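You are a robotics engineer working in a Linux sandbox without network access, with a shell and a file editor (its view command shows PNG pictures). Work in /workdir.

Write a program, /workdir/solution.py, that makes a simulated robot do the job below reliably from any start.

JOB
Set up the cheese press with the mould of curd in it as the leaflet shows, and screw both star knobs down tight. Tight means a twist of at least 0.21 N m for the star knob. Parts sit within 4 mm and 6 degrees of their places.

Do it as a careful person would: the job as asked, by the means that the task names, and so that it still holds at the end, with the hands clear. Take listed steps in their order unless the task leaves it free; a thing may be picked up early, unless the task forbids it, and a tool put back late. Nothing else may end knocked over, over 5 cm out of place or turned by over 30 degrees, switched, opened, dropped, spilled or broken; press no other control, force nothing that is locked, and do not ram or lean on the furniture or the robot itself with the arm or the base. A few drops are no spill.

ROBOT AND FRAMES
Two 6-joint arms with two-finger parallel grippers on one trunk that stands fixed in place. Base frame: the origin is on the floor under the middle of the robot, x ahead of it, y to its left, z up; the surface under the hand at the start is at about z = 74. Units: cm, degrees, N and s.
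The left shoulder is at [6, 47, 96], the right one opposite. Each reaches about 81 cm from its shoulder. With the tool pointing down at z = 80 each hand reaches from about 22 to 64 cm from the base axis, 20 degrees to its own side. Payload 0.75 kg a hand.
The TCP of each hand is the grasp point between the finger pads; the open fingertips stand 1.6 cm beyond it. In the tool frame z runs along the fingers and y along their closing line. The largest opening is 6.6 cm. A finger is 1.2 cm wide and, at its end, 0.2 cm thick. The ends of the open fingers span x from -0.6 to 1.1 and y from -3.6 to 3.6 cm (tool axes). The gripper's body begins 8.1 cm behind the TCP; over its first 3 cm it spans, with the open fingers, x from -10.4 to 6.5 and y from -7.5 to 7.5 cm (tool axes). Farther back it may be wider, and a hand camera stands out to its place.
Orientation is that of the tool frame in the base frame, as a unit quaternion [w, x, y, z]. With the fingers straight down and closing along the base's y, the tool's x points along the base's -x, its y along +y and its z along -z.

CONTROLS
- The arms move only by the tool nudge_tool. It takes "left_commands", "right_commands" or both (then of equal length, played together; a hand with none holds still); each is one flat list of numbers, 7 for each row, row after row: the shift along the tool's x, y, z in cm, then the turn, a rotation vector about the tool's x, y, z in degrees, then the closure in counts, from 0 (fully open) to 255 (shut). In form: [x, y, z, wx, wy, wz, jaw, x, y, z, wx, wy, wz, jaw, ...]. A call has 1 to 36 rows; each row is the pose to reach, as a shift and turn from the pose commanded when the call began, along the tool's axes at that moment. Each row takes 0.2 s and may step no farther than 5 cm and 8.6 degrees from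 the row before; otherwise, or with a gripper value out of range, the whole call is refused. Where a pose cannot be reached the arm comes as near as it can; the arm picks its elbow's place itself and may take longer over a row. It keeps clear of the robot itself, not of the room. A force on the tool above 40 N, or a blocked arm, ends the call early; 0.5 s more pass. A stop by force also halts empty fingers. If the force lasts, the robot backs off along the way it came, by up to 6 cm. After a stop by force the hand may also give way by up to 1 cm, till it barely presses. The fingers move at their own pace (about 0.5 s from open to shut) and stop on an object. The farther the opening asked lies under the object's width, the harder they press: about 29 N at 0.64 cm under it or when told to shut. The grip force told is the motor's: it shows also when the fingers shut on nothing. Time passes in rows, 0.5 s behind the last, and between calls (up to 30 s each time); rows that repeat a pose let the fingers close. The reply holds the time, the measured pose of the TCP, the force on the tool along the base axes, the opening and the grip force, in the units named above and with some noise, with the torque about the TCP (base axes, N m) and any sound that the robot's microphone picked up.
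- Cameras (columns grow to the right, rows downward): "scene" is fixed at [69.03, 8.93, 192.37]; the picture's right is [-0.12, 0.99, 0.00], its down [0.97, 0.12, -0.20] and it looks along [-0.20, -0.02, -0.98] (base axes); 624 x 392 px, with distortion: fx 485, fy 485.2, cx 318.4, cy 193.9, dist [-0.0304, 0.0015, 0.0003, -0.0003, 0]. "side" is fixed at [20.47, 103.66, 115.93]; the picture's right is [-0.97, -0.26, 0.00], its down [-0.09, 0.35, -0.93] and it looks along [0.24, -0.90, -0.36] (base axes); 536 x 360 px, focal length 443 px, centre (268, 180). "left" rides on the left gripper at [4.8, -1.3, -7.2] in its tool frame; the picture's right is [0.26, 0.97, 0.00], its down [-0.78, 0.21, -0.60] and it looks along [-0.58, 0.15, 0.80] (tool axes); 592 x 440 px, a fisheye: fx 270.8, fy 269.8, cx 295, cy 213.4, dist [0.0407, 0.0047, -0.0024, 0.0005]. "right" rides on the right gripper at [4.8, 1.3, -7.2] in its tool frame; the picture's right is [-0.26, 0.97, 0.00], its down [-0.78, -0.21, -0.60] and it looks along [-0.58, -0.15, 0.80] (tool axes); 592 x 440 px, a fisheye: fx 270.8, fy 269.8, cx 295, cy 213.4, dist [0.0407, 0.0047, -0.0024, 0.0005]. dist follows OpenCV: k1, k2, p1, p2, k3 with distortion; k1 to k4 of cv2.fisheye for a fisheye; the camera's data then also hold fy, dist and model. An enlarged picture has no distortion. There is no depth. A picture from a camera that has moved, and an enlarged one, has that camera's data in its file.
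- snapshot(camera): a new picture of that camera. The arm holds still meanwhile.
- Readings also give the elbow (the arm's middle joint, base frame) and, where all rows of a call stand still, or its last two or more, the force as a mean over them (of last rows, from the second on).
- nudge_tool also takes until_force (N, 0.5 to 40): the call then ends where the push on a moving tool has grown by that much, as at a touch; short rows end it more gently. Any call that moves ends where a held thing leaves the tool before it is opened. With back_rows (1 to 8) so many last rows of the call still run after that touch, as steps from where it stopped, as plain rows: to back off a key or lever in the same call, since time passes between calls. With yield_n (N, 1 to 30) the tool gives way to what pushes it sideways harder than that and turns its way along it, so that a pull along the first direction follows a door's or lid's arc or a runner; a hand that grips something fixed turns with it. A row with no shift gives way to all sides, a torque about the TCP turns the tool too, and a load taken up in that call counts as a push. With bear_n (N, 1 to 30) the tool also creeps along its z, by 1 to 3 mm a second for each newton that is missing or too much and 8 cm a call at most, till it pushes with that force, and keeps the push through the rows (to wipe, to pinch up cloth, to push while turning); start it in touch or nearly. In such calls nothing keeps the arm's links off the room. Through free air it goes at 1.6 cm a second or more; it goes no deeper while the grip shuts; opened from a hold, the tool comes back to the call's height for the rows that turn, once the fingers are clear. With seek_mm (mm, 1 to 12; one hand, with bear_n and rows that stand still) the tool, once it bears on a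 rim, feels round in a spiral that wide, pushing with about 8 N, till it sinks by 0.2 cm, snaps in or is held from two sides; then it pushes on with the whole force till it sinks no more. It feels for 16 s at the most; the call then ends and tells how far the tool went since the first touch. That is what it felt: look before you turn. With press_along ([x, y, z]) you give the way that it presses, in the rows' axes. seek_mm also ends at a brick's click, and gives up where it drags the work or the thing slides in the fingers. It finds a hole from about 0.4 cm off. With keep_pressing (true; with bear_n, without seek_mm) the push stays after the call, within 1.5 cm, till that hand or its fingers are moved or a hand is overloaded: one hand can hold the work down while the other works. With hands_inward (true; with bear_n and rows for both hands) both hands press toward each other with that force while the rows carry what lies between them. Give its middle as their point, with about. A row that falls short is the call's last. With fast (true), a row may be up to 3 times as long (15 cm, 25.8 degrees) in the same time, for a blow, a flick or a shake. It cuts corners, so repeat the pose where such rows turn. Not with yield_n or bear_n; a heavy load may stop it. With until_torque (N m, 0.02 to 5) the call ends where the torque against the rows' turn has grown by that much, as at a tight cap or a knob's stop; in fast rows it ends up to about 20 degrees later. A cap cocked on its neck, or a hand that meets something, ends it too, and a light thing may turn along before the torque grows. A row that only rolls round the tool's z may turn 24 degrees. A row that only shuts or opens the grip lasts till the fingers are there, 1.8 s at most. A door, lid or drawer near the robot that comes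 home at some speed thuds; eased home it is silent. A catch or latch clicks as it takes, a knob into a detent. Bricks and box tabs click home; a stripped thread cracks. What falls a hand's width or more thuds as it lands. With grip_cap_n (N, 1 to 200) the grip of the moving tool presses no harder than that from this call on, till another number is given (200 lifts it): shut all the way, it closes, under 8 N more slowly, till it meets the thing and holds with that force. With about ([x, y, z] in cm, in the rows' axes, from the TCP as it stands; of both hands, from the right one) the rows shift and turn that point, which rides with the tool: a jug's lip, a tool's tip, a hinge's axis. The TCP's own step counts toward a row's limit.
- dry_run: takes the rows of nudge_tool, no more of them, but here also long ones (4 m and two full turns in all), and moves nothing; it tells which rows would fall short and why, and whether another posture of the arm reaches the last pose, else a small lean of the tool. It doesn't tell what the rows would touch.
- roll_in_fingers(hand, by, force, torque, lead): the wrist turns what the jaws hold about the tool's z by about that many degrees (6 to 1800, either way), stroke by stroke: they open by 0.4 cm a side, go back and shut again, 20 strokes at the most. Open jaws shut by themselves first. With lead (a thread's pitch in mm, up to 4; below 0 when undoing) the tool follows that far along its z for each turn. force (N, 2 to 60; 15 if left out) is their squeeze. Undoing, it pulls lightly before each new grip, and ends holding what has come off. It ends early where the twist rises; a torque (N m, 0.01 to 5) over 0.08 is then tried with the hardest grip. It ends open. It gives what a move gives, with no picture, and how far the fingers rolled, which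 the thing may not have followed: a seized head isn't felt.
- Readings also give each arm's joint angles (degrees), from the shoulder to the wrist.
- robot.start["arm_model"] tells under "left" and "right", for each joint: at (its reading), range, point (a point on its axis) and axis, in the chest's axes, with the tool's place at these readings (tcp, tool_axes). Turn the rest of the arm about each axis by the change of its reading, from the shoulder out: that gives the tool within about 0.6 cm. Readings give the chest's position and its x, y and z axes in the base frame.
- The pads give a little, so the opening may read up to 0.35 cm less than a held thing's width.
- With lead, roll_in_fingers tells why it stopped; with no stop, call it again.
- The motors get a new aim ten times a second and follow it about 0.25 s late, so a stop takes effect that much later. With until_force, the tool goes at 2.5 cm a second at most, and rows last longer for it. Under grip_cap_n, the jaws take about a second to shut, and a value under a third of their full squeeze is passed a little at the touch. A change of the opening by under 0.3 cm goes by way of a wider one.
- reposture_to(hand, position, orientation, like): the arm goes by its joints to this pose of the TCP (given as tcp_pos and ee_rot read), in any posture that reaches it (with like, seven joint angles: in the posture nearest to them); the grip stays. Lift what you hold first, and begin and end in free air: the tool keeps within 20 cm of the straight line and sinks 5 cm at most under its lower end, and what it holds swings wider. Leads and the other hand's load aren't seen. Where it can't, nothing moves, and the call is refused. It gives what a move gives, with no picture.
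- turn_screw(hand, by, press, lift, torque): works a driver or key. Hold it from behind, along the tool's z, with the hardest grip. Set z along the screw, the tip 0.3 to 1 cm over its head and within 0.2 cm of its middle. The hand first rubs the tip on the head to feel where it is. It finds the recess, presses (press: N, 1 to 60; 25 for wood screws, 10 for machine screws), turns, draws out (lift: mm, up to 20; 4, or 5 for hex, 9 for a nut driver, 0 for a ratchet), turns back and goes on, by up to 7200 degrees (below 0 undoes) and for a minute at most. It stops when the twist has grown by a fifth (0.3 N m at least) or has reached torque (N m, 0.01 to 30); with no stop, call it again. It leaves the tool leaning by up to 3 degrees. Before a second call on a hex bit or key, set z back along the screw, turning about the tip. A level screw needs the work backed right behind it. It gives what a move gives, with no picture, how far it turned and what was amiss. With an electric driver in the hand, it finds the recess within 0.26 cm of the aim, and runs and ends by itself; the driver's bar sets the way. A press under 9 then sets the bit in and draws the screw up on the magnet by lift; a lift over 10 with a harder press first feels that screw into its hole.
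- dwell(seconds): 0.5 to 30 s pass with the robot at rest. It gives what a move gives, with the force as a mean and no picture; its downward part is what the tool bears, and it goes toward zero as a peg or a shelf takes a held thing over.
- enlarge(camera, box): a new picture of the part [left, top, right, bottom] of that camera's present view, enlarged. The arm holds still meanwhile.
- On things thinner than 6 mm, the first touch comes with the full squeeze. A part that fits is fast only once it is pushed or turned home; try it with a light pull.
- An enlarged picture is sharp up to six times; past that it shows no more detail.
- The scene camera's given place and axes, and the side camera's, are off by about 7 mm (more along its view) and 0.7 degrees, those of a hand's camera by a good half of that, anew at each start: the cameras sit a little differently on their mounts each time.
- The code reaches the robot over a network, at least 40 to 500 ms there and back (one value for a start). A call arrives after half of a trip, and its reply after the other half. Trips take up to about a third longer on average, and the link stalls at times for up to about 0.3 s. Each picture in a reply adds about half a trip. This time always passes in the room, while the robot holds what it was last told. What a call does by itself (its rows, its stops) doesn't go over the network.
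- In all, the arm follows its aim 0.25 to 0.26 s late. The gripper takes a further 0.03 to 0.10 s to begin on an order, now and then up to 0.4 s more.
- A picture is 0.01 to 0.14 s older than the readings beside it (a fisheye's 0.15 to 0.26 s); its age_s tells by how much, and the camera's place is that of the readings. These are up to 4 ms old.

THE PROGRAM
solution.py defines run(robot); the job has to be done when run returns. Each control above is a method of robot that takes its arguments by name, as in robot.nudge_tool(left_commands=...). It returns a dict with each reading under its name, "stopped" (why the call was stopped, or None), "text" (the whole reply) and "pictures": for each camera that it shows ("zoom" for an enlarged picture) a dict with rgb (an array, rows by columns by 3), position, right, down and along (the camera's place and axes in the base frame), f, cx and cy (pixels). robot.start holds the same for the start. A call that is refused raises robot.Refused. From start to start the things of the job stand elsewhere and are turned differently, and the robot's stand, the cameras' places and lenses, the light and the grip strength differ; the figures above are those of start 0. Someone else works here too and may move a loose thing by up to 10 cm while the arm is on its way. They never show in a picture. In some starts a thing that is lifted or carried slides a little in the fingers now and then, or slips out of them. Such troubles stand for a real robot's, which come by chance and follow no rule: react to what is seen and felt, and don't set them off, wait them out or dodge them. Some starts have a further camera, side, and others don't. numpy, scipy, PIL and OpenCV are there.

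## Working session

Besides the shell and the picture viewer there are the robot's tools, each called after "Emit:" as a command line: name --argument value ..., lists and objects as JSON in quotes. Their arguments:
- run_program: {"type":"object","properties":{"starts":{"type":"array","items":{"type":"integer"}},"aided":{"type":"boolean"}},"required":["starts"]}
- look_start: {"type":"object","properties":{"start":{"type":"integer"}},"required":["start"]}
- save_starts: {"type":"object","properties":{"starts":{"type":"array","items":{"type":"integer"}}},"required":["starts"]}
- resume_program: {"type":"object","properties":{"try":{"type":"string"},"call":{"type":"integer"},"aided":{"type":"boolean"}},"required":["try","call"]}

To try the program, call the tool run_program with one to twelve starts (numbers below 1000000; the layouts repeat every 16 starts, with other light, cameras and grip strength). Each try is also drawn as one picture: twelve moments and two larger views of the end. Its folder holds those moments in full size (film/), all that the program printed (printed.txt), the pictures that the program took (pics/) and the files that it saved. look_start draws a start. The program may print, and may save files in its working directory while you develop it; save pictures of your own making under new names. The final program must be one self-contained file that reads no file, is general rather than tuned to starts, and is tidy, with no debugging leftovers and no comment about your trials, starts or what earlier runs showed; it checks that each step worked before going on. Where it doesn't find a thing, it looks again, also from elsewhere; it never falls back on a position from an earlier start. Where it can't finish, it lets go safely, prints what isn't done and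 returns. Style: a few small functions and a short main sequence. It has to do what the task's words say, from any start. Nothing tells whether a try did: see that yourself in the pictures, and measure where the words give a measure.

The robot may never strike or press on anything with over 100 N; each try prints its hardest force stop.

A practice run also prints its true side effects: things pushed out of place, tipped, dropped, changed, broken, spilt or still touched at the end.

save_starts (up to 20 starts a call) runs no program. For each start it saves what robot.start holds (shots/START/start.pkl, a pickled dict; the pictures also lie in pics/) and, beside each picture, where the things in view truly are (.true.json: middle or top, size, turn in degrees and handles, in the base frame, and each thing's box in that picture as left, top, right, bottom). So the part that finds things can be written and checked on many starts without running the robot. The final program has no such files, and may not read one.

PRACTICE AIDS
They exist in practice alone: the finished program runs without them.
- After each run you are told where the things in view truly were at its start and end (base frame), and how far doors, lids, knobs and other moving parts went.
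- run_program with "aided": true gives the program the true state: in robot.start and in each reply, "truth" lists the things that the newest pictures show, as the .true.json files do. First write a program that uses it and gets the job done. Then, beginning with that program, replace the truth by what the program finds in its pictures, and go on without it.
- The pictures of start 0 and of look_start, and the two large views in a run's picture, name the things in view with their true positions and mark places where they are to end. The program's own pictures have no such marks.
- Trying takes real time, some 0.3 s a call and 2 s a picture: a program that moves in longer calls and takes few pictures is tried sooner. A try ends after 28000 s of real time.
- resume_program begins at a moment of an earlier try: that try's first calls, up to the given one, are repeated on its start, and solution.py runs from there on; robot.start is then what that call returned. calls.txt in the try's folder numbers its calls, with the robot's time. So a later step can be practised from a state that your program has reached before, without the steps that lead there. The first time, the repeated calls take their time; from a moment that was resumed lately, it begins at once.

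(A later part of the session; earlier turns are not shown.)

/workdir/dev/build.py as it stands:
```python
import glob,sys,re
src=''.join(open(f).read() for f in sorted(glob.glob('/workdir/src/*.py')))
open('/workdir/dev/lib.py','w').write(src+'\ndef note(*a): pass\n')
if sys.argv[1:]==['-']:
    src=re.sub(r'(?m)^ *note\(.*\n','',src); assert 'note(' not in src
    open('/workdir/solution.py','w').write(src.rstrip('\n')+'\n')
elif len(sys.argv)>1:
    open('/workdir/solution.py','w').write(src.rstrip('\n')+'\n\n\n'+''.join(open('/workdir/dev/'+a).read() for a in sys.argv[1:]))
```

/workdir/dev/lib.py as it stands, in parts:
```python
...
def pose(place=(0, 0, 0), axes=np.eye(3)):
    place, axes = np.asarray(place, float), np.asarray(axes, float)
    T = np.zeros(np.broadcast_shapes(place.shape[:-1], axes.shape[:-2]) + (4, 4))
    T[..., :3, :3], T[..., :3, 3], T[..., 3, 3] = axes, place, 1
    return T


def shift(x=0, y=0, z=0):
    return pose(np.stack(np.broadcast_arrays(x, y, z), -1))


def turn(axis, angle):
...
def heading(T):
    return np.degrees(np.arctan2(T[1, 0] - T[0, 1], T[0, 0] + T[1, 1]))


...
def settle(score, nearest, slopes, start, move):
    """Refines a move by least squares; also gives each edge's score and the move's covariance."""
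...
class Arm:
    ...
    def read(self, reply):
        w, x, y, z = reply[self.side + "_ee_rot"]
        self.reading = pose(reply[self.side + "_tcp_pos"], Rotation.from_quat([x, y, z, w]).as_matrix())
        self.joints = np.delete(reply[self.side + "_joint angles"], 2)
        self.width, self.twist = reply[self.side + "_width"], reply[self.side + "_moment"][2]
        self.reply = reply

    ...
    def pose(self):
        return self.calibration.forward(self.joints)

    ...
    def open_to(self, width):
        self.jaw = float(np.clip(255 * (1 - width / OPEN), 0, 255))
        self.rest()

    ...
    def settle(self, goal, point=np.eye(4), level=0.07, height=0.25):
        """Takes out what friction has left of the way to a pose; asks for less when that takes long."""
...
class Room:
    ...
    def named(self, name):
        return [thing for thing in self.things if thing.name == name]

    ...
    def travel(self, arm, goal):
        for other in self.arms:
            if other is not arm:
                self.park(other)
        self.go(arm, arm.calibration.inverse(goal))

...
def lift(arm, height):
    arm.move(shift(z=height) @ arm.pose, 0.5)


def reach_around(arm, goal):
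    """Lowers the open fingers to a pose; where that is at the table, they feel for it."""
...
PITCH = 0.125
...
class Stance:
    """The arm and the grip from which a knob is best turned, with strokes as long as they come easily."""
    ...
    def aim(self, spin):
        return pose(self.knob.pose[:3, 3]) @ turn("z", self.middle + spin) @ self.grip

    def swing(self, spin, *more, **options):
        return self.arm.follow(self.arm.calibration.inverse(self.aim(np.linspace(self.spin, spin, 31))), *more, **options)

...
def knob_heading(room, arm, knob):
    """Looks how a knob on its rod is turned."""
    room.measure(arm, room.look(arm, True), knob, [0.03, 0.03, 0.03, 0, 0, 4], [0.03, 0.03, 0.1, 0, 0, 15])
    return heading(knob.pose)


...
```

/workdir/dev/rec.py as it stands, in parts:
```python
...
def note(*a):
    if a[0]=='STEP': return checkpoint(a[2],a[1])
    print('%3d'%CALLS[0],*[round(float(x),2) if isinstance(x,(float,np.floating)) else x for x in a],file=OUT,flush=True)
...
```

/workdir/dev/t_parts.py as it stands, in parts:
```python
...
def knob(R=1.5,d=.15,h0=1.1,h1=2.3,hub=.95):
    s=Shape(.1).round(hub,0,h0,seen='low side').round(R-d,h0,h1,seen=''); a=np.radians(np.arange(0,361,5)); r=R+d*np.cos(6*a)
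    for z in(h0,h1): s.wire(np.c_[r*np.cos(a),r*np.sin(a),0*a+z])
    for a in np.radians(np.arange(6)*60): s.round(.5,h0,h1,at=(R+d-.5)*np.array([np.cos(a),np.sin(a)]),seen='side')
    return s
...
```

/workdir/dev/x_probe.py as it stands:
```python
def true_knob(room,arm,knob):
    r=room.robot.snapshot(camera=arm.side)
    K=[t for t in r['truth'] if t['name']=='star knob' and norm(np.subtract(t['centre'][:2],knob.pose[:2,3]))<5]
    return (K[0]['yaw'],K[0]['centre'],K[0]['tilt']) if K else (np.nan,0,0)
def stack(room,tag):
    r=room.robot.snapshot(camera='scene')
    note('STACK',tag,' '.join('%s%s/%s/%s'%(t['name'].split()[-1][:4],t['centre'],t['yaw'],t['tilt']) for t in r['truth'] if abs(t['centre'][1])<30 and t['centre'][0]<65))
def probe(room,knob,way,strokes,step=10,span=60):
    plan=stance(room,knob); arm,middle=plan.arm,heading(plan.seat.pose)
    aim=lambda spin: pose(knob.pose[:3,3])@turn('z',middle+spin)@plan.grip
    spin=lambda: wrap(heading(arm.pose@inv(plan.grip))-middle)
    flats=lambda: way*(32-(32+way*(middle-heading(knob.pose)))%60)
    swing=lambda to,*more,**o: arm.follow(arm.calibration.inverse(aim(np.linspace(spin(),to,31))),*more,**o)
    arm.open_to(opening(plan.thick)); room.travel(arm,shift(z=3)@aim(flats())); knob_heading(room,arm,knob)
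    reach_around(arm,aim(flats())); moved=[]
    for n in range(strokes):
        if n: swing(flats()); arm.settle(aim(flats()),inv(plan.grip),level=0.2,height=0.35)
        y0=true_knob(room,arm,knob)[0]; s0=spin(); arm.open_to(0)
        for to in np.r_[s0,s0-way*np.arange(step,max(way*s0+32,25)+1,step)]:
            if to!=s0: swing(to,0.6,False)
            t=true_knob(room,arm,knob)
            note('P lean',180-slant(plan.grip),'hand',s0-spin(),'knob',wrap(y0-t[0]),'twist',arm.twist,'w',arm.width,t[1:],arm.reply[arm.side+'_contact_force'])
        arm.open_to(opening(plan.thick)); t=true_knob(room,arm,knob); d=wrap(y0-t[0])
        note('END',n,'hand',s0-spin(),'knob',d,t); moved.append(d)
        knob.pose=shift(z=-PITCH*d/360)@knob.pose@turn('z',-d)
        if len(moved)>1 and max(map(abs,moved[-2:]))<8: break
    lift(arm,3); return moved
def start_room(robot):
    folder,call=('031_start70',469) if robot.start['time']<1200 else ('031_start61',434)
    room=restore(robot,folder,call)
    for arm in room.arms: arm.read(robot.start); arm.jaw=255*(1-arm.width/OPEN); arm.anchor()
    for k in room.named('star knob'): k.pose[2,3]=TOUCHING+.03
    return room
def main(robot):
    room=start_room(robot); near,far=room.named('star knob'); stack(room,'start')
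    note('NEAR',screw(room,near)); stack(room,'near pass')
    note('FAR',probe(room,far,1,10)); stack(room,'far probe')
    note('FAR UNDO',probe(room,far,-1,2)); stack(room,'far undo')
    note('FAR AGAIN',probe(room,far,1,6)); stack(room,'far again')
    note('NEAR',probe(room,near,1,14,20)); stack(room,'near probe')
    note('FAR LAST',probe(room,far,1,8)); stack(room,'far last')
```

```bash
cd /workdir
python3 - <<'EOF'
s=open('dev/x_probe.py').read()
keep=s[s.index('def true_knob'):s.index('def probe')]+s[s.index('def start_room'):s.index('def main')]
keep=keep.replace("'%s%s/%s/%s'%(t['name'].split()[-1][:4],t['centre'],t['yaw'],t['tilt'])","'%s%s/%d/%d'%(t['name'].split()[-1][:4],str(t['centre']).replace(' ',''),t['yaw'],t['tilt'])")
open('dev/x_base.py','w').write(keep+'''
def twirl(room,knob,angle,step=10,tag='',off=(0,0,0),limit=0.4):
    """turn by about angle (>0 tightens); returns (turned, tight)"""
    st=Stance(room,knob); arm=st.arm; way=np.sign(angle); done=0; tight=False
    flats=lambda: way*(st.reach-(st.reach+way*(st.middle-heading(knob.pose)))%60)
    arm.open_to(st.opening); room.travel(arm,shift(z=3)@st.aim(flats())); knob_heading(room,arm,knob)
    y0=true_knob(room,arm,knob)[0]; reach_around(arm,st.aim(flats())); R=[]
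    while done<abs(angle)-4 and not tight:
        if done: st.swing(flats()); arm.settle(st.aim(flats()),inv(st.grip),level=0.2,height=0.35)
        s0=flats(); arm.open_to(0); span=max(min(abs(angle)-done,way*s0+st.reach),10); n=max(int(span/step+.5),1)
        keep=knob.pose.copy(); knob.pose=pose(off)@keep
        for k in range(1,n+1):
            st.swing(s0-way*span*k/n,0.6 if step<30 else 0.9,False)
            R.append('%.0f:%.2f'%(done+way*(s0-st.spin),arm.twist))
            if way>0 and arm.twist>limit: tight=True; break
        d=way*(s0-st.spin); done+=d; knob.pose=shift(z=-way*PITCH*d/360)@keep@turn('z',-way*d)
        arm.open_to(st.opening); R.append('|')
    t=true_knob(room,arm,knob); lift(arm,3)
    note('TWIRL',tag,'asked',angle,'hand',done,'true',way*((way*(y0-t[0])-done+180)%360-180+done),'tight',tight,t,' '.join(R))
    return done,tight
''')
open('dev/x_seat.py','w').write('''def main(robot):
    room=start_room(robot); near,far=room.named('star knob'); stack(room,'start')
    d,tight=twirl(room,far,200,10,'far first'); stack(room,'far first')
    if not tight:
        twirl(room,far,-d,200,'far back'); twirl(room,near,360,200,'near preload')
        twirl(room,far,200,10,'far again'); stack(room,'far again'); n=360
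    else:
        n,_=twirl(room,near,240,10,'near second'); stack(room,'near second')
    m,_=twirl(room,near,720,15,'near on',limit=0.5); stack(room,'near on')
    u,_=twirl(room,near,-50,5,'near undo')
    twirl(room,near,-(n+m-u+60),200,'near back'); stack(room,'near back')
    twirl(room,far,60,10,'far with near free'); stack(room,'far free')
    twirl(room,near,300,10,'near again'); stack(room,'end')
''')
EOF
python3 dev/build.py rec.py x_base.py x_seat.py
```

```text
(no output)
```

Emit:
resume_program --try "031_start70" --call 661 --aided true

```text
start 70: the program ran to its end; ended at 1461 s after 241 calls; force stops 0; side effects: none; picture: runs/035_start70/film.png
truly, at the start (base frame, cm): press base middle [41.7, -7.6, 85.2], turned -18.0 degrees; whey pan middle [39.1, 13.5, 75.2], turned -100.0 degrees; draining grid middle [55.7, 14.0, 76.1], turned -108.0 degrees; cheese mould middle [37.8, -28.7, 77.6], turned -53.0 degrees; follower middle [30.9, -40.6, 76.0], turned -80.0 degrees; pressing block middle [50.1, -24.7, 76.8], turned -124.0 degrees; cross bar middle [47.1, 31.9, 75.0], turned 171.0 degrees; spring middle [41.9, -41.4, 75.6], turned 126.0 degrees; brass washer middle [56.7, -44.8, 76.0], turned -90.0 degrees; spring middle [59.2, -25.8, 75.6], turned 39.0 degrees; brass washer middle [51.7, -44.8, 76.0], turned -90.0 degrees; star knob middle [77.3, -47.1, 75.1], turned -141.0 degrees; star knob middle [68.4, -28.0, 75.1], turned 41.0 degrees; peg board middle [54.2, -45.3, 75.2], turned -180.0 degrees; leaflet middle [77.5, -1.3, 87.3], turned -97.0 degrees
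truly, at the end (base frame, cm): press base middle [41.7, -7.6, 85.2], turned -18.0 degrees; whey pan middle [41.6, -7.5, 78.3], turned 163.0 degrees; draining grid middle [41.7, -7.6, 79.6], turned 163.0 degrees; cheese mould middle [41.8, -7.5, 81.9], turned -29.0 degrees; follower middle [41.8, -7.4, 85.3], turned -52.0 degrees; pressing block middle [41.9, -7.4, 86.9], turned -97.0 degrees; cross bar middle [41.8, -7.5, 90.7], turned -18.0 degrees; brass washer middle [32.1, -4.5, 95.1], turned -49.0 degrees; spring middle [32.2, -4.4, 93.3], turned 80.0 degrees; star knob middle [51.2, -10.6, 96.6], turned -36.0 degrees; star knob middle [32.2, -4.5, 96.5], turned -19.0 degrees; folded green t-shirt middle [41.2, 75.5, 77.1], turned -89.0 degrees; folded green t-shirt middle [41.5, 75.9, 75.0], turned -91.0 degrees
```

```bash
cd /workdir && grep -E "TWIRL|STACK|TROUBLE|Error|STOPPED" runs/035_start70/log.txt | cut -c1-900
```

```text
472 STACK start base[41.7,-7.6,85.2]/-18/0 pan[41.6,-7.5,78.3]/163/0 grid[41.7,-7.6,79.6]/163/0 moul[41.8,-7.5,81.9]/-29/0 foll[41.8,-7.5,85.3]/-52/0 bloc[41.8,-7.4,86.9]/-97/0 bar[41.8,-7.5,90.7]/-17/0 spri[51.3,-10.6,93.4]/-177/0 wash[51.3,-10.6,95.2]/-58/0 knob[51.2,-10.6,96.6]/74/0 knob[32.2,-4.6,96.6]/-152/0
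499 TWIRL far first asked 200 hand 104.86 true 105.0 tight True (-31.0, [51.2, -10.6, 96.6], 0) 10:0.05 18:0.06 28:0.06 37:0.08 46:0.08 | 55:0.08 66:0.12 76:0.17 86:0.18 95:0.33 105:0.50 |
500 STACK far first base[41.7,-7.6,85.2]/-18/0 pan[41.6,-7.5,78.3]/163/0 grid[41.7,-7.6,79.6]/163/0 moul[41.8,-7.5,81.9]/-29/0 foll[41.8,-7.5,85.3]/-52/0 bloc[41.8,-7.4,86.9]/-97/0 bar[41.8,-7.5,90.8]/-18/0 spri[51.3,-10.7,93.4]/-178/0 wash[51.3,-10.7,95.2]/-59/0 knob[51.2,-10.6,96.6]/-31/0 knob[32.2,-4.6,96.6]/-152/0
540 TWIRL near second asked 240 hand 239.72 true 240.0 tight False (-32.0, [32.2, -4.6, 96.5], 0) 10:0.05 20:0.04 30:0.08 40:0.03 50:0.10 60:0.07 69:0.05 80:0.09 90:0.06 100:0.04 110:0.10 119:0.09 | 129:0.07 139:0.06 149:0.06 159:0.07 169:0.06 180:0.05 189:0.10 199:0.11 209:0.04 219:0.08 229:0.05 240:0.02 |
541 STACK near second base[41.7,-7.6,85.2]/-18/0 pan[41.6,-7.5,78.3]/163/0 grid[41.7,-7.6,79.6]/163/0 moul[41.8,-7.5,81.9]/-29/0 foll[41.8,-7.5,85.3]/-52/0 bloc[41.8,-7.4,86.9]/-97/0 bar[41.8,-7.5,90.7]/-17/0 spri[51.3,-10.7,93.4]/-178/0 wash[32.1,-4.6,95.1]/-44/0 spri[32.1,-4.5,93.3]/81/0 wash[51.3,-10.7,95.2]/-58/0 knob[51.2,-10.6,96.6]/-31/0 knob[32.2,-4.6,96.5]/-32/0
587 TWIRL near on asked 720 hand 371.76 true 356.0 tight True (-28.0, [32.2, -4.5, 96.4], 0) 15:0.08 30:0.07 45:0.09 60:0.07 75:0.06 90:0.07 105:0.06 120:0.09 | 135:0.13 150:0.07 165:0.08 180:0.07 195:0.07 210:0.09 225:0.10 240:0.08 | 255:0.09 270:0.11 285:0.11 300:0.11 315:0.07 330:0.12 345:0.11 358:0.46 | 372:0.55 |
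588 STACK near on base[41.7,-7.6,85.2]/-18/0 pan[41.6,-7.5,78.3]/163/0 grid[41.7,-7.6,79.6]/163/0 moul[41.8,-7.6,81.9]/-29/0 foll[41.8,-7.5,85.3]/-52/0 bloc[41.9,-7.5,86.9]/-97/0 bar[41.8,-7.6,90.7]/-17/1 wash[32.1,-4.6,95.0]/-47/0 spri[32.1,-4.5,93.2]/80/0 knob[51.2,-10.6,96.6]/-31/0 knob[32.2,-4.5,96.4]/-28/0
611 TWIRL near undo asked -50 hand 49.99 true -49.0 tight False (21.0, [32.2, -4.5, 96.4], 0) 5:-0.10 10:-0.07 15:-0.06 20:-0.07 25:-0.06 30:-0.08 35:-0.09 40:-0.05 45:-0.05 50:-0.09 |
643 TWIRL near back asked -621.48 hand 621.19 true -619.0 tight False (-80.0, [32.2, -4.5, 96.6], 0) 70:-0.10 | 190:-0.07 | 310:-0.08 | 430:-0.05 | 550:-0.05 | 621:-0.07 |
644 STACK near back base[41.7,-7.6,85.2]/-18/0 pan[41.6,-7.5,78.3]/163/0 grid[41.7,-7.6,79.6]/163/0 moul[41.8,-7.5,81.9]/-29/0 foll[41.8,-7.4,85.3]/-52/0 bar[41.8,-7.5,90.8]/-18/0 spri[51.3,-10.6,93.4]/-178/0 wash[32.2,-4.5,95.2]/-46/0 spri[32.2,-4.4,93.4]/80/0 wash[51.3,-10.7,95.2]/-59/0 knob[51.2,-10.6,96.6]/-31/0 knob[32.2,-4.5,96.6]/-80/0
660 TWIRL far with near free asked 60 hand 8.54 true 5.0 tight True (-36.0, [51.2, -10.6, 96.6], 0) 9:0.56 |
661 STACK far free base[41.7,-7.6,85.2]/-18/0 pan[41.6,-7.5,78.3]/163/0 grid[41.7,-7.6,79.6]/163/0 moul[41.8,-7.5,81.9]/-29/0 foll[41.8,-7.4,85.3]/-52/0 bloc[41.9,-7.4,86.9]/-97/0 bar[41.8,-7.5,90.8]/-18/0 spri[51.3,-10.6,93.4]/-178/0 wash[51.3,-10.7,95.2]/-59/0 knob[51.2,-10.6,96.6]/-36/0 knob[32.2,-4.5,96.6]/-80/0
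709 TWIRL near again asked 300 hand 299.81 true 299.0 tight False (-19.0, [32.2, -4.5, 96.5], 0) 10:0.07 20:0.08 30:0.09 41:0.10 51:0.07 62:0.10 72:0.07 | 82:0.08 92:0.04 102:0.07 112:0.10 122:0.05 132:0.05 142:0.10 152:0.08 162:0.03 172:0.09 182:0.07 192:0.08 | 201:0.09 211:0.05 221:0.07 231:0.08 241:0.07 251:0.06 261:0.09 270:0.09 280:0.05 290:0.07 300:0.07 |
710 STACK end base[41.7,-7.6,85.2]/-18/0 pan[41.6,-7.5,78.3]/163/0 grid[41.7,-7.6,79.6]/163/0 moul[41.8,-7.5,81.9]/-29/0 foll[41.8,-7.4,85.3]/-52/0 bloc[41.9,-7.4,86.9]/-97/0 bar[41.8,-7.5,90.7]/-18/0 wash[32.1,-4.5,95.1]/-49/0 spri[32.2,-4.4,93.3]/80/0 knob[51.2,-10.6,96.6]/-36/0 knob[32.2,-4.5,96.5]/-19/0
```

```bash
cd /workdir; ls; ls src dev data; wc -l src/*
```

```text
__pycache__
data
dev
pics
runs
shots
solution.py
src
start0
data:
fallen
hand
parts
set
solution_024.py
solution_026.py
src_021
src_022
src_024
src_026
src_031
src_034
sv0
sv1
sv10
sv11
sv12
sv2
sv3
sv4
sv5
sv6
sv7
sv8
sv9

dev:
an1.py
an2.py
an3.py
an_joint.py
an_tau.py
base0.py
basefit.py
basefit2.py
build.py
cam0.py
dset.py
ed.py
fits.py
fset.py
kin.py
lib.py
loc0.py
mkset.py
mont.py
ov2.py
peaks.py
probe.py
rec.py
show.sh
slips.py
st.py
stack.py
standchk.py
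t_base.py
t_bias.py
t_bias2.py
t_col.py
t_col2.py
t_dims.py
t_drift.py
t_fall.py
t_fall2.py
t_find.py
t_find2.py
t_finger.py
t_knob.py
t_look.py
t_miss.py
t_parts.py
t_parts2.py
t_place.py
t_plan.py
t_plan2.py
t_plan3.py
t_plan4.py
t_plan5.py
t_rank.py
t_rank_show.py
t_reach.py
t_search.py
t_search_show.py
t_sits.py
t_sp1.py
t_spring.py
t_stand.py
t_tight.py
t_top.py
t_top2.py
t_top3.py
t_vis.py
t_washer.py
t_washer2.py
t_x.py
tools.py
tr.py
wall.py
x_a.py
x_b.py
x_base.py
x_c.py
x_d.py
x_drop.py
x_e.py
x_fall.py
x_probe.py
x_seat.py
x_survey.py
x_tight.py

src:
a_geometry.py
b_shapes.py
c_parts.py
d_vision.py
e_table.py
f_survey.py
g_arm.py
h_room.py
i_plan.py
j_skills.py
k_screw.py
l_main.py
   89 src/a_geometry.py
  103 src/b_shapes.py
  171 src/c_parts.py
  162 src/d_vision.py
  132 src/e_table.py
  144 src/f_survey.py
  247 src/g_arm.py
  215 src/h_room.py
  232 src/i_plan.py
  184 src/j_skills.py
   92 src/k_screw.py
   62 src/l_main.py
 1833 total
```

```bash
cd /workdir; cat src/k_screw.py; cat dev/x_base.py; cat dev/x_seat.py
```

```text
# ---------------------------------------------------------------- screwing

PITCH = 0.125
TIGHT = 0.4
TOUCHING = TABLE + 21.5


class Stance:
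    """The arm and the grip from which a knob is best turned, with strokes as long as they come easily."""

    def __init__(self, room, knob):
        seat = Seat(pose(knob.pose[:3, 3]), 0.5)
        plans = [Plan(Visits(room.obstacles(), arm, knob, seat, SPINS[:4], swing)) for arm in room.arms for swing in SWINGS]
        plan = min(plans, key=lambda plan: plan.cost - 0.15 * plan.swing)
        if np.isinf(plan.cost):
            raise Trouble("a star knob is out of reach")
        self.knob, self.arm, self.grip, self.opening = knob, plan.arm, plan.grip, opening(plan.thick)
        self.middle, self.reach = heading(plan.seat.pose), plan.swing

    @property
    def spin(self):
        return wrap(heading(self.arm.pose @ inv(self.grip)) - self.middle)

    @property
    def flats(self):
        """The spin farthest back at which the fingers meet two flats of the knob."""
        return self.reach - (self.reach + self.middle - heading(self.knob.pose)) % 60

    def aim(self, spin):
        return pose(self.knob.pose[:3, 3]) @ turn("z", self.middle + spin) @ self.grip

    def swing(self, spin, *more, **options):
        return self.arm.follow(self.arm.calibration.inverse(self.aim(np.linspace(self.spin, spin, 31))), *more, **options)

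    def stroke(self):
        """Grips the knob and turns it to the end of the swing, near its seat step by step; stops when it feels tight."""
        self.arm.open_to(0)
        if self.arm.width < 2.5:
            raise Trouble("a star knob is not in the fingers")
        if self.knob.pose[2, 3] > TOUCHING + 0.15 and self.swing(-self.reach, 0.9, False, until_torque=0.3):
            return False
        for spin in np.arange(self.spin - 10, min(-self.reach - 5, self.spin - 11), -10):
            self.swing(spin, 0.6, False)
            note("PROBE", self.spin, self.arm.twist, self.arm.width, self.arm.reply[self.arm.side + "_contact_force"])
            if self.arm.twist > TIGHT:
                return True
        return False


def knob_heading(room, arm, knob):
    """Looks how a knob on its rod is turned."""
    room.measure(arm, room.look(arm, True), knob, [0.03, 0.03, 0.03, 0, 0, 4], [0.03, 0.03, 0.1, 0, 0, 15])
    return heading(knob.pose)


def screw(room, knob):
    """Turns a knob by strokes down to its washer, or from there by most of a turn; tells whether it stood firm."""
    stance, angle = Stance(room, knob), max(300, 360 * (knob.pose[2, 3] - TOUCHING) / PITCH)
    arm, turned, tight = stance.arm, 0.0, False
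    arm.open_to(stance.opening)
    room.travel(arm, shift(z=3) @ stance.aim(stance.flats))
    before = knob_heading(room, arm, knob)
    reach_around(arm, stance.aim(stance.flats))
    while turned < angle and not tight:
        if turned:
            stance.swing(stance.flats)
            arm.settle(stance.aim(stance.flats), inv(stance.grip), level=0.2, height=0.35)
        tight = stance.stroke()
        step = max(stance.flats - stance.spin, 0.1)
        note("STROKE", arm.side, 180 - slant(stance.grip), stance.reach, step, knob.pose[2, 3] - TABLE, arm.width, arm.twist, arm.joints[2], arm.miss(stance.aim(stance.spin), inv(stance.grip))[:3])
        knob.pose, turned = shift(z=-PITCH * step / 360) @ knob.pose @ turn("z", -step), turned + step
        arm.open_to(stance.opening)
        if norm(arm.miss(stance.aim(stance.spin), inv(stance.grip))[:2]) > 0.8:
            raise Trouble("the hand has strayed from a star knob")
    lift(arm, 3)
    if tight and knob.pose[2, 3] > TOUCHING + 0.3:
        raise Trouble("a star knob jams before it is down")
    firm = tight and abs(wrap(knob_heading(room, arm, knob) - before, 60)) < 6
    note("FIRM", tight, firm, turned, wrap(before - heading(knob.pose), 60))
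    return firm


def tighten(room):
    """Screws the knobs down in turn, so that the bar stays level, until neither gives way to a tight twist twice running."""
    proofs = 0
    for _ in range(12):
        proofs = proofs + 1 if all([screw(room, knob) for knob in room.named("star knob")]) else 0
        if proofs == 2:
            return True
    raise Trouble("the star knobs do not come tight")


def true_knob(room,arm,knob):
    r=room.robot.snapshot(camera=arm.side)
    K=[t for t in r['truth'] if t['name']=='star knob' and norm(np.subtract(t['centre'][:2],knob.pose[:2,3]))<5]
    return (K[0]['yaw'],K[0]['centre'],K[0]['tilt']) if K else (np.nan,0,0)
def stack(room,tag):
    r=room.robot.snapshot(camera='scene')
    note('STACK',tag,' '.join('%s%s/%d/%d'%(t['name'].split()[-1][:4],str(t['centre']).replace(' ',''),t['yaw'],t['tilt']) for t in r['truth'] if abs(t['centre'][1])<30 and t['centre'][0]<65))
def start_room(robot):
    folder,call=('031_start70',469) if robot.start['time']<1200 else ('031_start61',434)
    room=restore(robot,folder,call)
    for arm in room.arms: arm.read(robot.start); arm.jaw=255*(1-arm.width/OPEN); arm.anchor()
    for k in room.named('star knob'): k.pose[2,3]=TOUCHING+.03
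    return room

def twirl(room,knob,angle,step=10,tag='',off=(0,0,0),limit=0.4):
    """turn by about angle (>0 tightens); returns (turned, tight)"""
    st=Stance(room,knob); arm=st.arm; way=np.sign(angle); done=0; tight=False
    flats=lambda: way*(st.reach-(st.reach+way*(st.middle-heading(knob.pose)))%60)
    arm.open_to(st.opening); room.travel(arm,shift(z=3)@st.aim(flats())); knob_heading(room,arm,knob)
    y0=true_knob(room,arm,knob)[0]; reach_around(arm,st.aim(flats())); R=[]
    while done<abs(angle)-4 and not tight:
        if done: st.swing(flats()); arm.settle(st.aim(flats()),inv(st.grip),level=0.2,height=0.35)
        s0=flats(); arm.open_to(0); span=max(min(abs(angle)-done,way*s0+st.reach),10); n=max(int(span/step+.5),1)
        keep=knob.pose.copy(); knob.pose=pose(off)@keep
        for k in range(1,n+1):
            st.swing(s0-way*span*k/n,0.6 if step<30 else 0.9,False)
            R.append('%.0f:%.2f'%(done+way*(s0-st.spin),arm.twist))
            if way>0 and arm.twist>limit: tight=True; break
        d=way*(s0-st.spin); done+=d; knob.pose=shift(z=-way*PITCH*d/360)@keep@turn('z',-way*d)
        arm.open_to(st.opening); R.append('|')
    t=true_knob(room,arm,knob); lift(arm,3)
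    note('TWIRL',tag,'asked',angle,'hand',done,'true',way*((way*(y0-t[0])-done+180)%360-180+done),'tight',tight,t,' '.join(R))
    return done,tight
def main(robot):
    room=start_room(robot); near,far=room.named('star knob'); stack(room,'start')
    d,tight=twirl(room,far,200,10,'far first'); stack(room,'far first')
    if not tight:
        twirl(room,far,-d,200,'far back'); twirl(room,near,360,200,'near preload')
        twirl(room,far,200,10,'far again'); stack(room,'far again'); n=360
    else:
        n,_=twirl(room,near,240,10,'near second'); stack(room,'near second')
    m,_=twirl(room,near,720,15,'near on',limit=0.5); stack(room,'near on')
    u,_=twirl(room,near,-50,5,'near undo')
    twirl(room,near,-(n+m-u+60),200,'near back'); stack(room,'near back')
    twirl(room,far,60,10,'far with near free'); stack(room,'far free')
    twirl(room,near,300,10,'near again'); stack(room,'end')
```

```bash
cd /workdir; cat src/j_skills.py; cat src/l_main.py
```

```text
# ---------------------------------------------------------------- handling

NUDGES = [(0, 0), (-0.14, 0), (0, 0.14), (0, -0.14), (0.14, 0), (-0.17, 0.2), (-0.17, -0.2), (-0.3, 0),
          (0.15, 0.22), (0.15, -0.22), (0.3, 0), (0, 0)]
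LOOSELY_GUIDED = ("draining grid", "mould", "follower", "pressing block")


def lift(arm, height):
    arm.move(shift(z=height) @ arm.pose, 0.5)


def reach_around(arm, goal):
    """Lowers the open fingers to a pose; where that is at the table, they feel for it."""
    arm.move(shift(z=2.2) @ goal, 0.5)
    arm.settle(shift(z=2.2) @ goal, level=0.15, height=0.5)
    arm.move(goal, 0.3)
    arm.settle(goal, level=0.1)
    if tip_height(goal) < 0.25:
        arm.move(shift(z=-0.5) @ goal, 0.2, free=False)
    if norm(arm.miss(goal)[:3]) > 0.8:
        raise Trouble("the fingers did not get around a part")


def sight(room, plan):
    """Brings the open hand over a thing and measures it; tells whether it is about as the plan has it."""
    arm, thing, axis = plan.arm, plan.thing, plan.thing.pose[:3, 2]
    arm.open_to(opening(plan.thick))
    room.travel(arm, shift(z=plan.origin.rise) @ thing.pose @ plan.grip)
    near = room.measure(arm, room.look(arm), thing, thing.spread(0.35, 2), thing.spread(1.0, 6))
    return near and norm(thing.pose[:3, 2] - axis) < 0.07


def pick(room, plan):
    """Takes a thing from where it rests and measures how it lies in the fingers."""
    arm, thing = plan.arm, plan.thing
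    reach_around(arm, thing.pose @ plan.grip)
    grip = inv(arm.pose) @ thing.pose
    arm.open_to(0)
    arm.load = Load(thing, shift(y=(inv(plan.grip) - grip)[1, 3]) @ grip, plan.thick, Seat(thing.pose, thing.entry))
    if not arm.holding:
        raise Trouble(f"the {thing.name} is not in the fingers")
    lift(arm, plan.origin.rise)
    room.watch(arm, False)


def lower(arm, seat):
    """Lowers the load step by step from just over its guides until it rests; tells whether that is at its seat."""
    height = lambda: (arm.pose @ arm.load.grip - seat.pose)[2, 3]
    guided = seat.entry > 1
    for step, goal in enumerate([*np.arange(seat.entry - 1.2, 0.3, -1.5), -0.25 if guided else -0.5, -1.1, -1.7]):
        if step == 0 and arm.at_shoulder_height:
            arm.dip(height() - goal)
        else:
            arm.move(shift(z=goal) @ seat.pose @ inv(arm.load.grip), 0.2, free=False)
        stuck = height() > max(min(goal + 1.25, seat.entry - 0.65), 0.55)
        rests = goal + 0.3 < height() < 0.55 or guided and height() < 0.1
        if stuck or rests or not arm.holding:
            break
    return height() < 0.55 and arm.holding


def centre(arm, seat):
    """Eases off a load that rests in its seat and slides it to the middle of its guides."""
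    goal = pose((seat.pose - arm.pose @ arm.load.grip)[:3, 3] * [1, 1, 0]) @ arm.pose
    arm.send(np.array([shift(z=0.3) @ arm.command] * 2))
    arm.settle(goal, arm.load.grip, 0.06, 1)
    note("CENTRED", (arm.pose @ arm.load.grip - seat.pose)[:3, 3], "F", arm.reply[arm.side + "_contact_force"])


def catch_thread(arm, seat):
    """Presses a knob onto its rod, gives it a first turn and pulls at it lightly; tells whether it is fast."""
    grip = arm.load.grip
    if lower(arm, seat):
        start = shift(z=-0.6) @ upright(arm.pose @ grip)
        arm.follow(arm.calibration.inverse(start @ turn("z", np.linspace(0, -2 * SWINGS[0], 31)) @ inv(grip)), 0.6, False)
    height = arm.pose[2, 3]
    arm.dip(-1.5)
    note("PULL", height, arm.pose[2, 3] - height, arm.reply[arm.side + "_contact_force"])
    if arm.pose[2, 3] > height + 0.3 or not arm.holding:
        return False
    arm.dip(0.1)
    return True


def let_go(arm, seat):
    """Opens the fingers and draws them up from a thing at a seat."""
    thing = arm.load.thing
    arm.open_to(opening(arm.load.thick))
    arm.load, thing.pose, thing.entry = None, seat.pose.copy(), seat.entry
    lift(arm, seat.rise)


def sits(room, arm, thing, seat):
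    """Looks whether a thing sits in its seat in the press; if not, its pose is the one that is seen."""
    room.measure(arm, room.look(arm, True), thing, [0.12, 0.12, 0.12, 0.7, 0.7, 1], [0.5, 0.5, 0.8, 4, 4, 3],
                 possible=lambda place: place[2, 3] > seat.pose[2, 3] - 0.25)
    miss = inv(seat.pose) @ thing.pose
    thing.seated = bool(norm(miss[:2, 3]) < 0.5 and miss[2, 3] < 0.6 and slant(miss) < 6)
    if thing.seated:
        thing.pose = seat.turned(heading(miss)).pose
    return thing.seated


def inspect(room, thing, seat):
    """Looks again, from up to three sides, whether a thing sits in its seat; forgets it if it is not seen there."""
    for _ in range(3):
        ways = takings(room, thing)
        for way in ways:
            way.costs += RANDOM.uniform(0, 30, way.costs.shape)
        plan = cheapest(ways)
        with suppress(Trouble):
            if plan.cost < np.inf:
                plan.arm.open_to(opening(plan.thick))
                room.travel(plan.arm, shift(z=plan.seat.rise) @ thing.pose @ plan.grip)
                return sits(room, plan.arm, thing, seat)
    room.things.remove(thing)
    raise Trouble(f"the {thing.name} is not seen in the press")


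def put(room, arm, seat):
    """Sets the held thing into a seat, trying a little beside it where it sticks."""
    load, at_press = arm.load, bool(seat.carrier)
    thing, aim = load.thing, lambda height: shift(z=height) @ seat.pose @ inv(load.grip)
    enter = catch_thread if at_press and thing.name == "star knob" else lower
    room.travel(arm, aim(seat.rise))
    if at_press and room.follow_press(arm):
        raise Trouble("the press was moved")
    room.watch(arm, at_press)
    load.over = seat
    outward = np.degrees(np.arctan2(*(seat.pose[:2, 3] - arm.linkage.shoulder[:2])[::-1]))
    for nudge in NUDGES:
        arm.move(aim(seat.entry + 0.9), 0.4)
        room.watch(arm, at_press)
        offset = carry(turn("z", outward), np.r_[nudge, 0] - [0.04, 0, 0])
        arm.settle(pose(offset) @ aim(seat.entry + 0.9), load.grip, 0.06 if at_press else 0.2, 0.5)
        if enter(arm, seat):
            break
    else:
        raise Trouble(f"the {thing.name} does not go down to its place")
    if at_press and thing.name in LOOSELY_GUIDED:
        centre(arm, seat)
    let_go(arm, seat.turned(heading(inv(seat.pose) @ arm.pose @ load.grip)))
    if not at_press:
        thing.pose[2, 3] = rest_height(thing.kind, thing.pose[:3, 3], room.things)
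    elif enter is catch_thread:
        thing.seated = True
    else:
        sits(room, arm, thing, seat)


def put_back(room, arm):
    """Sets the held thing down where it came from or on a free spot, else on what lies under it."""
    load = arm.load
    aim = lambda seat, height: shift(z=height) @ seat.pose @ inv(load.grip)

    def within_reach(seat):
        joints = arm.calibration.inverse(aim(seat, [0.3, seat.rise]))
        return slack(joints).min() > -3 and leeway(arm, joints, opening(load.thick), room.obstacles(arm)).min() > 0

    spots = [spot.turned(spin) for spot in free_spots(room, load.thing) for spin in range(0, 360, 60)]
    for seat in itertools.islice(filter(within_reach, [load.origin] * (load.origin.entry == 0) + spots), 4):
        with suppress(Trouble):
            room.travel(arm, aim(seat, seat.rise))
            break
    else:
        here = arm.pose @ load.grip
        seat = Seat(shift(z=TABLE - here[2, 3]) @ here, here[2, 3] - TABLE)
    lower(arm, seat)
    let_go(arm, Seat(arm.pose @ load.grip))


def empty_hands(room):
    """Puts back what is still held and opens the fingers."""
    for arm in room.arms:
        if arm.holding:
            put_back(room, arm)
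        if arm.load:
            load, arm.load = arm.load, None
            load.thing.pose, load.thing.entry = load.over.pose, load.over.entry
            arm.open_to(opening(load.thick))
        elif arm.jaw == 255:
            arm.open_to(opening(arm.width))


# ---------------------------------------------------------------- the job

# The leaflet's steps: the part, its places along the base, the height of its foot, and how far above that it meets its guides.
RODS = (-ROD_SPAN, ROD_SPAN)
STEPS = [("whey pan", [0], 3.1, 1.3), ("draining grid", [0], 3.5, 2.1), ("mould", [0], 4.3, 3.5),
         ("follower", [0], 9.3, 2.1), ("pressing block", [0], 10.1, 3.3), ("cross bar", [0], 15.75, 7.1),
         ("spring", RODS, 17.75, 4.75), ("washer", RODS, 20.95, 1.55), ("star knob", RODS, 22.05, 0.45)]


def persist(room, step, *arguments):
    """Repeats a step until it has worked; after any trouble it first empties the hands and looks around anew."""
    trouble = None
    for _ in range(14):
        try:
            if trouble and room.base:
                empty_hands(room)
                room.survey()
            trouble = None
            if step(room, *arguments):
                return
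        except (Trouble, room.robot.Refused) as error:
            note("TROUBLE", error)
            print(f"Setback: {error}.")
            trouble = error
    raise trouble or Trouble("a part did not come to sit in its place")


def assemble(room, name, seat, later):
    """Makes the next move toward filling a seat; tells whether a part sits there now."""
    if any(inspect(room, thing, seat) for thing in room.loose() if thing.entry):
        return True
    plan = plan_move(room, name, seat, later)
    if sight(room, plan):
        pick(room, plan)
        put(room, plan.arm, plan.seat.turned(plan.swing))
    return plan.thing.seated


def unfinished(room):
    parts = Counter({name: len(places) for name, places, _, _ in STEPS}) - Counter(t.name for t in room.things if t.seated)
    return [f"the {name} is not in place" for name in parts.elements()] + ["the star knobs are not screwed tight"]


def run(robot):
    room = Room(robot)
    try:
        persist(room, Room.explore)
        note("STEP", "ready", room)
        for name, places, height, entry in STEPS:
            seats = [Seat(shift(x, 0, height), entry, room.base) for x in places]
            for seat in seats:
                persist(room, assemble, name, seat, seats[-1])
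                note("STEP", name, room)
        persist(room, tighten)
        print("The press is set up and both star knobs are tight.")
    except (Trouble, robot.Refused) as trouble:
        print(f"Stopped, as {trouble}. Not done: {'; '.join(unfinished(room))}.")
    with suppress(Trouble, robot.Refused):
        empty_hands(room)
    for arm in room.arms:
        with suppress(Trouble, robot.Refused):
            room.park(arm)
```

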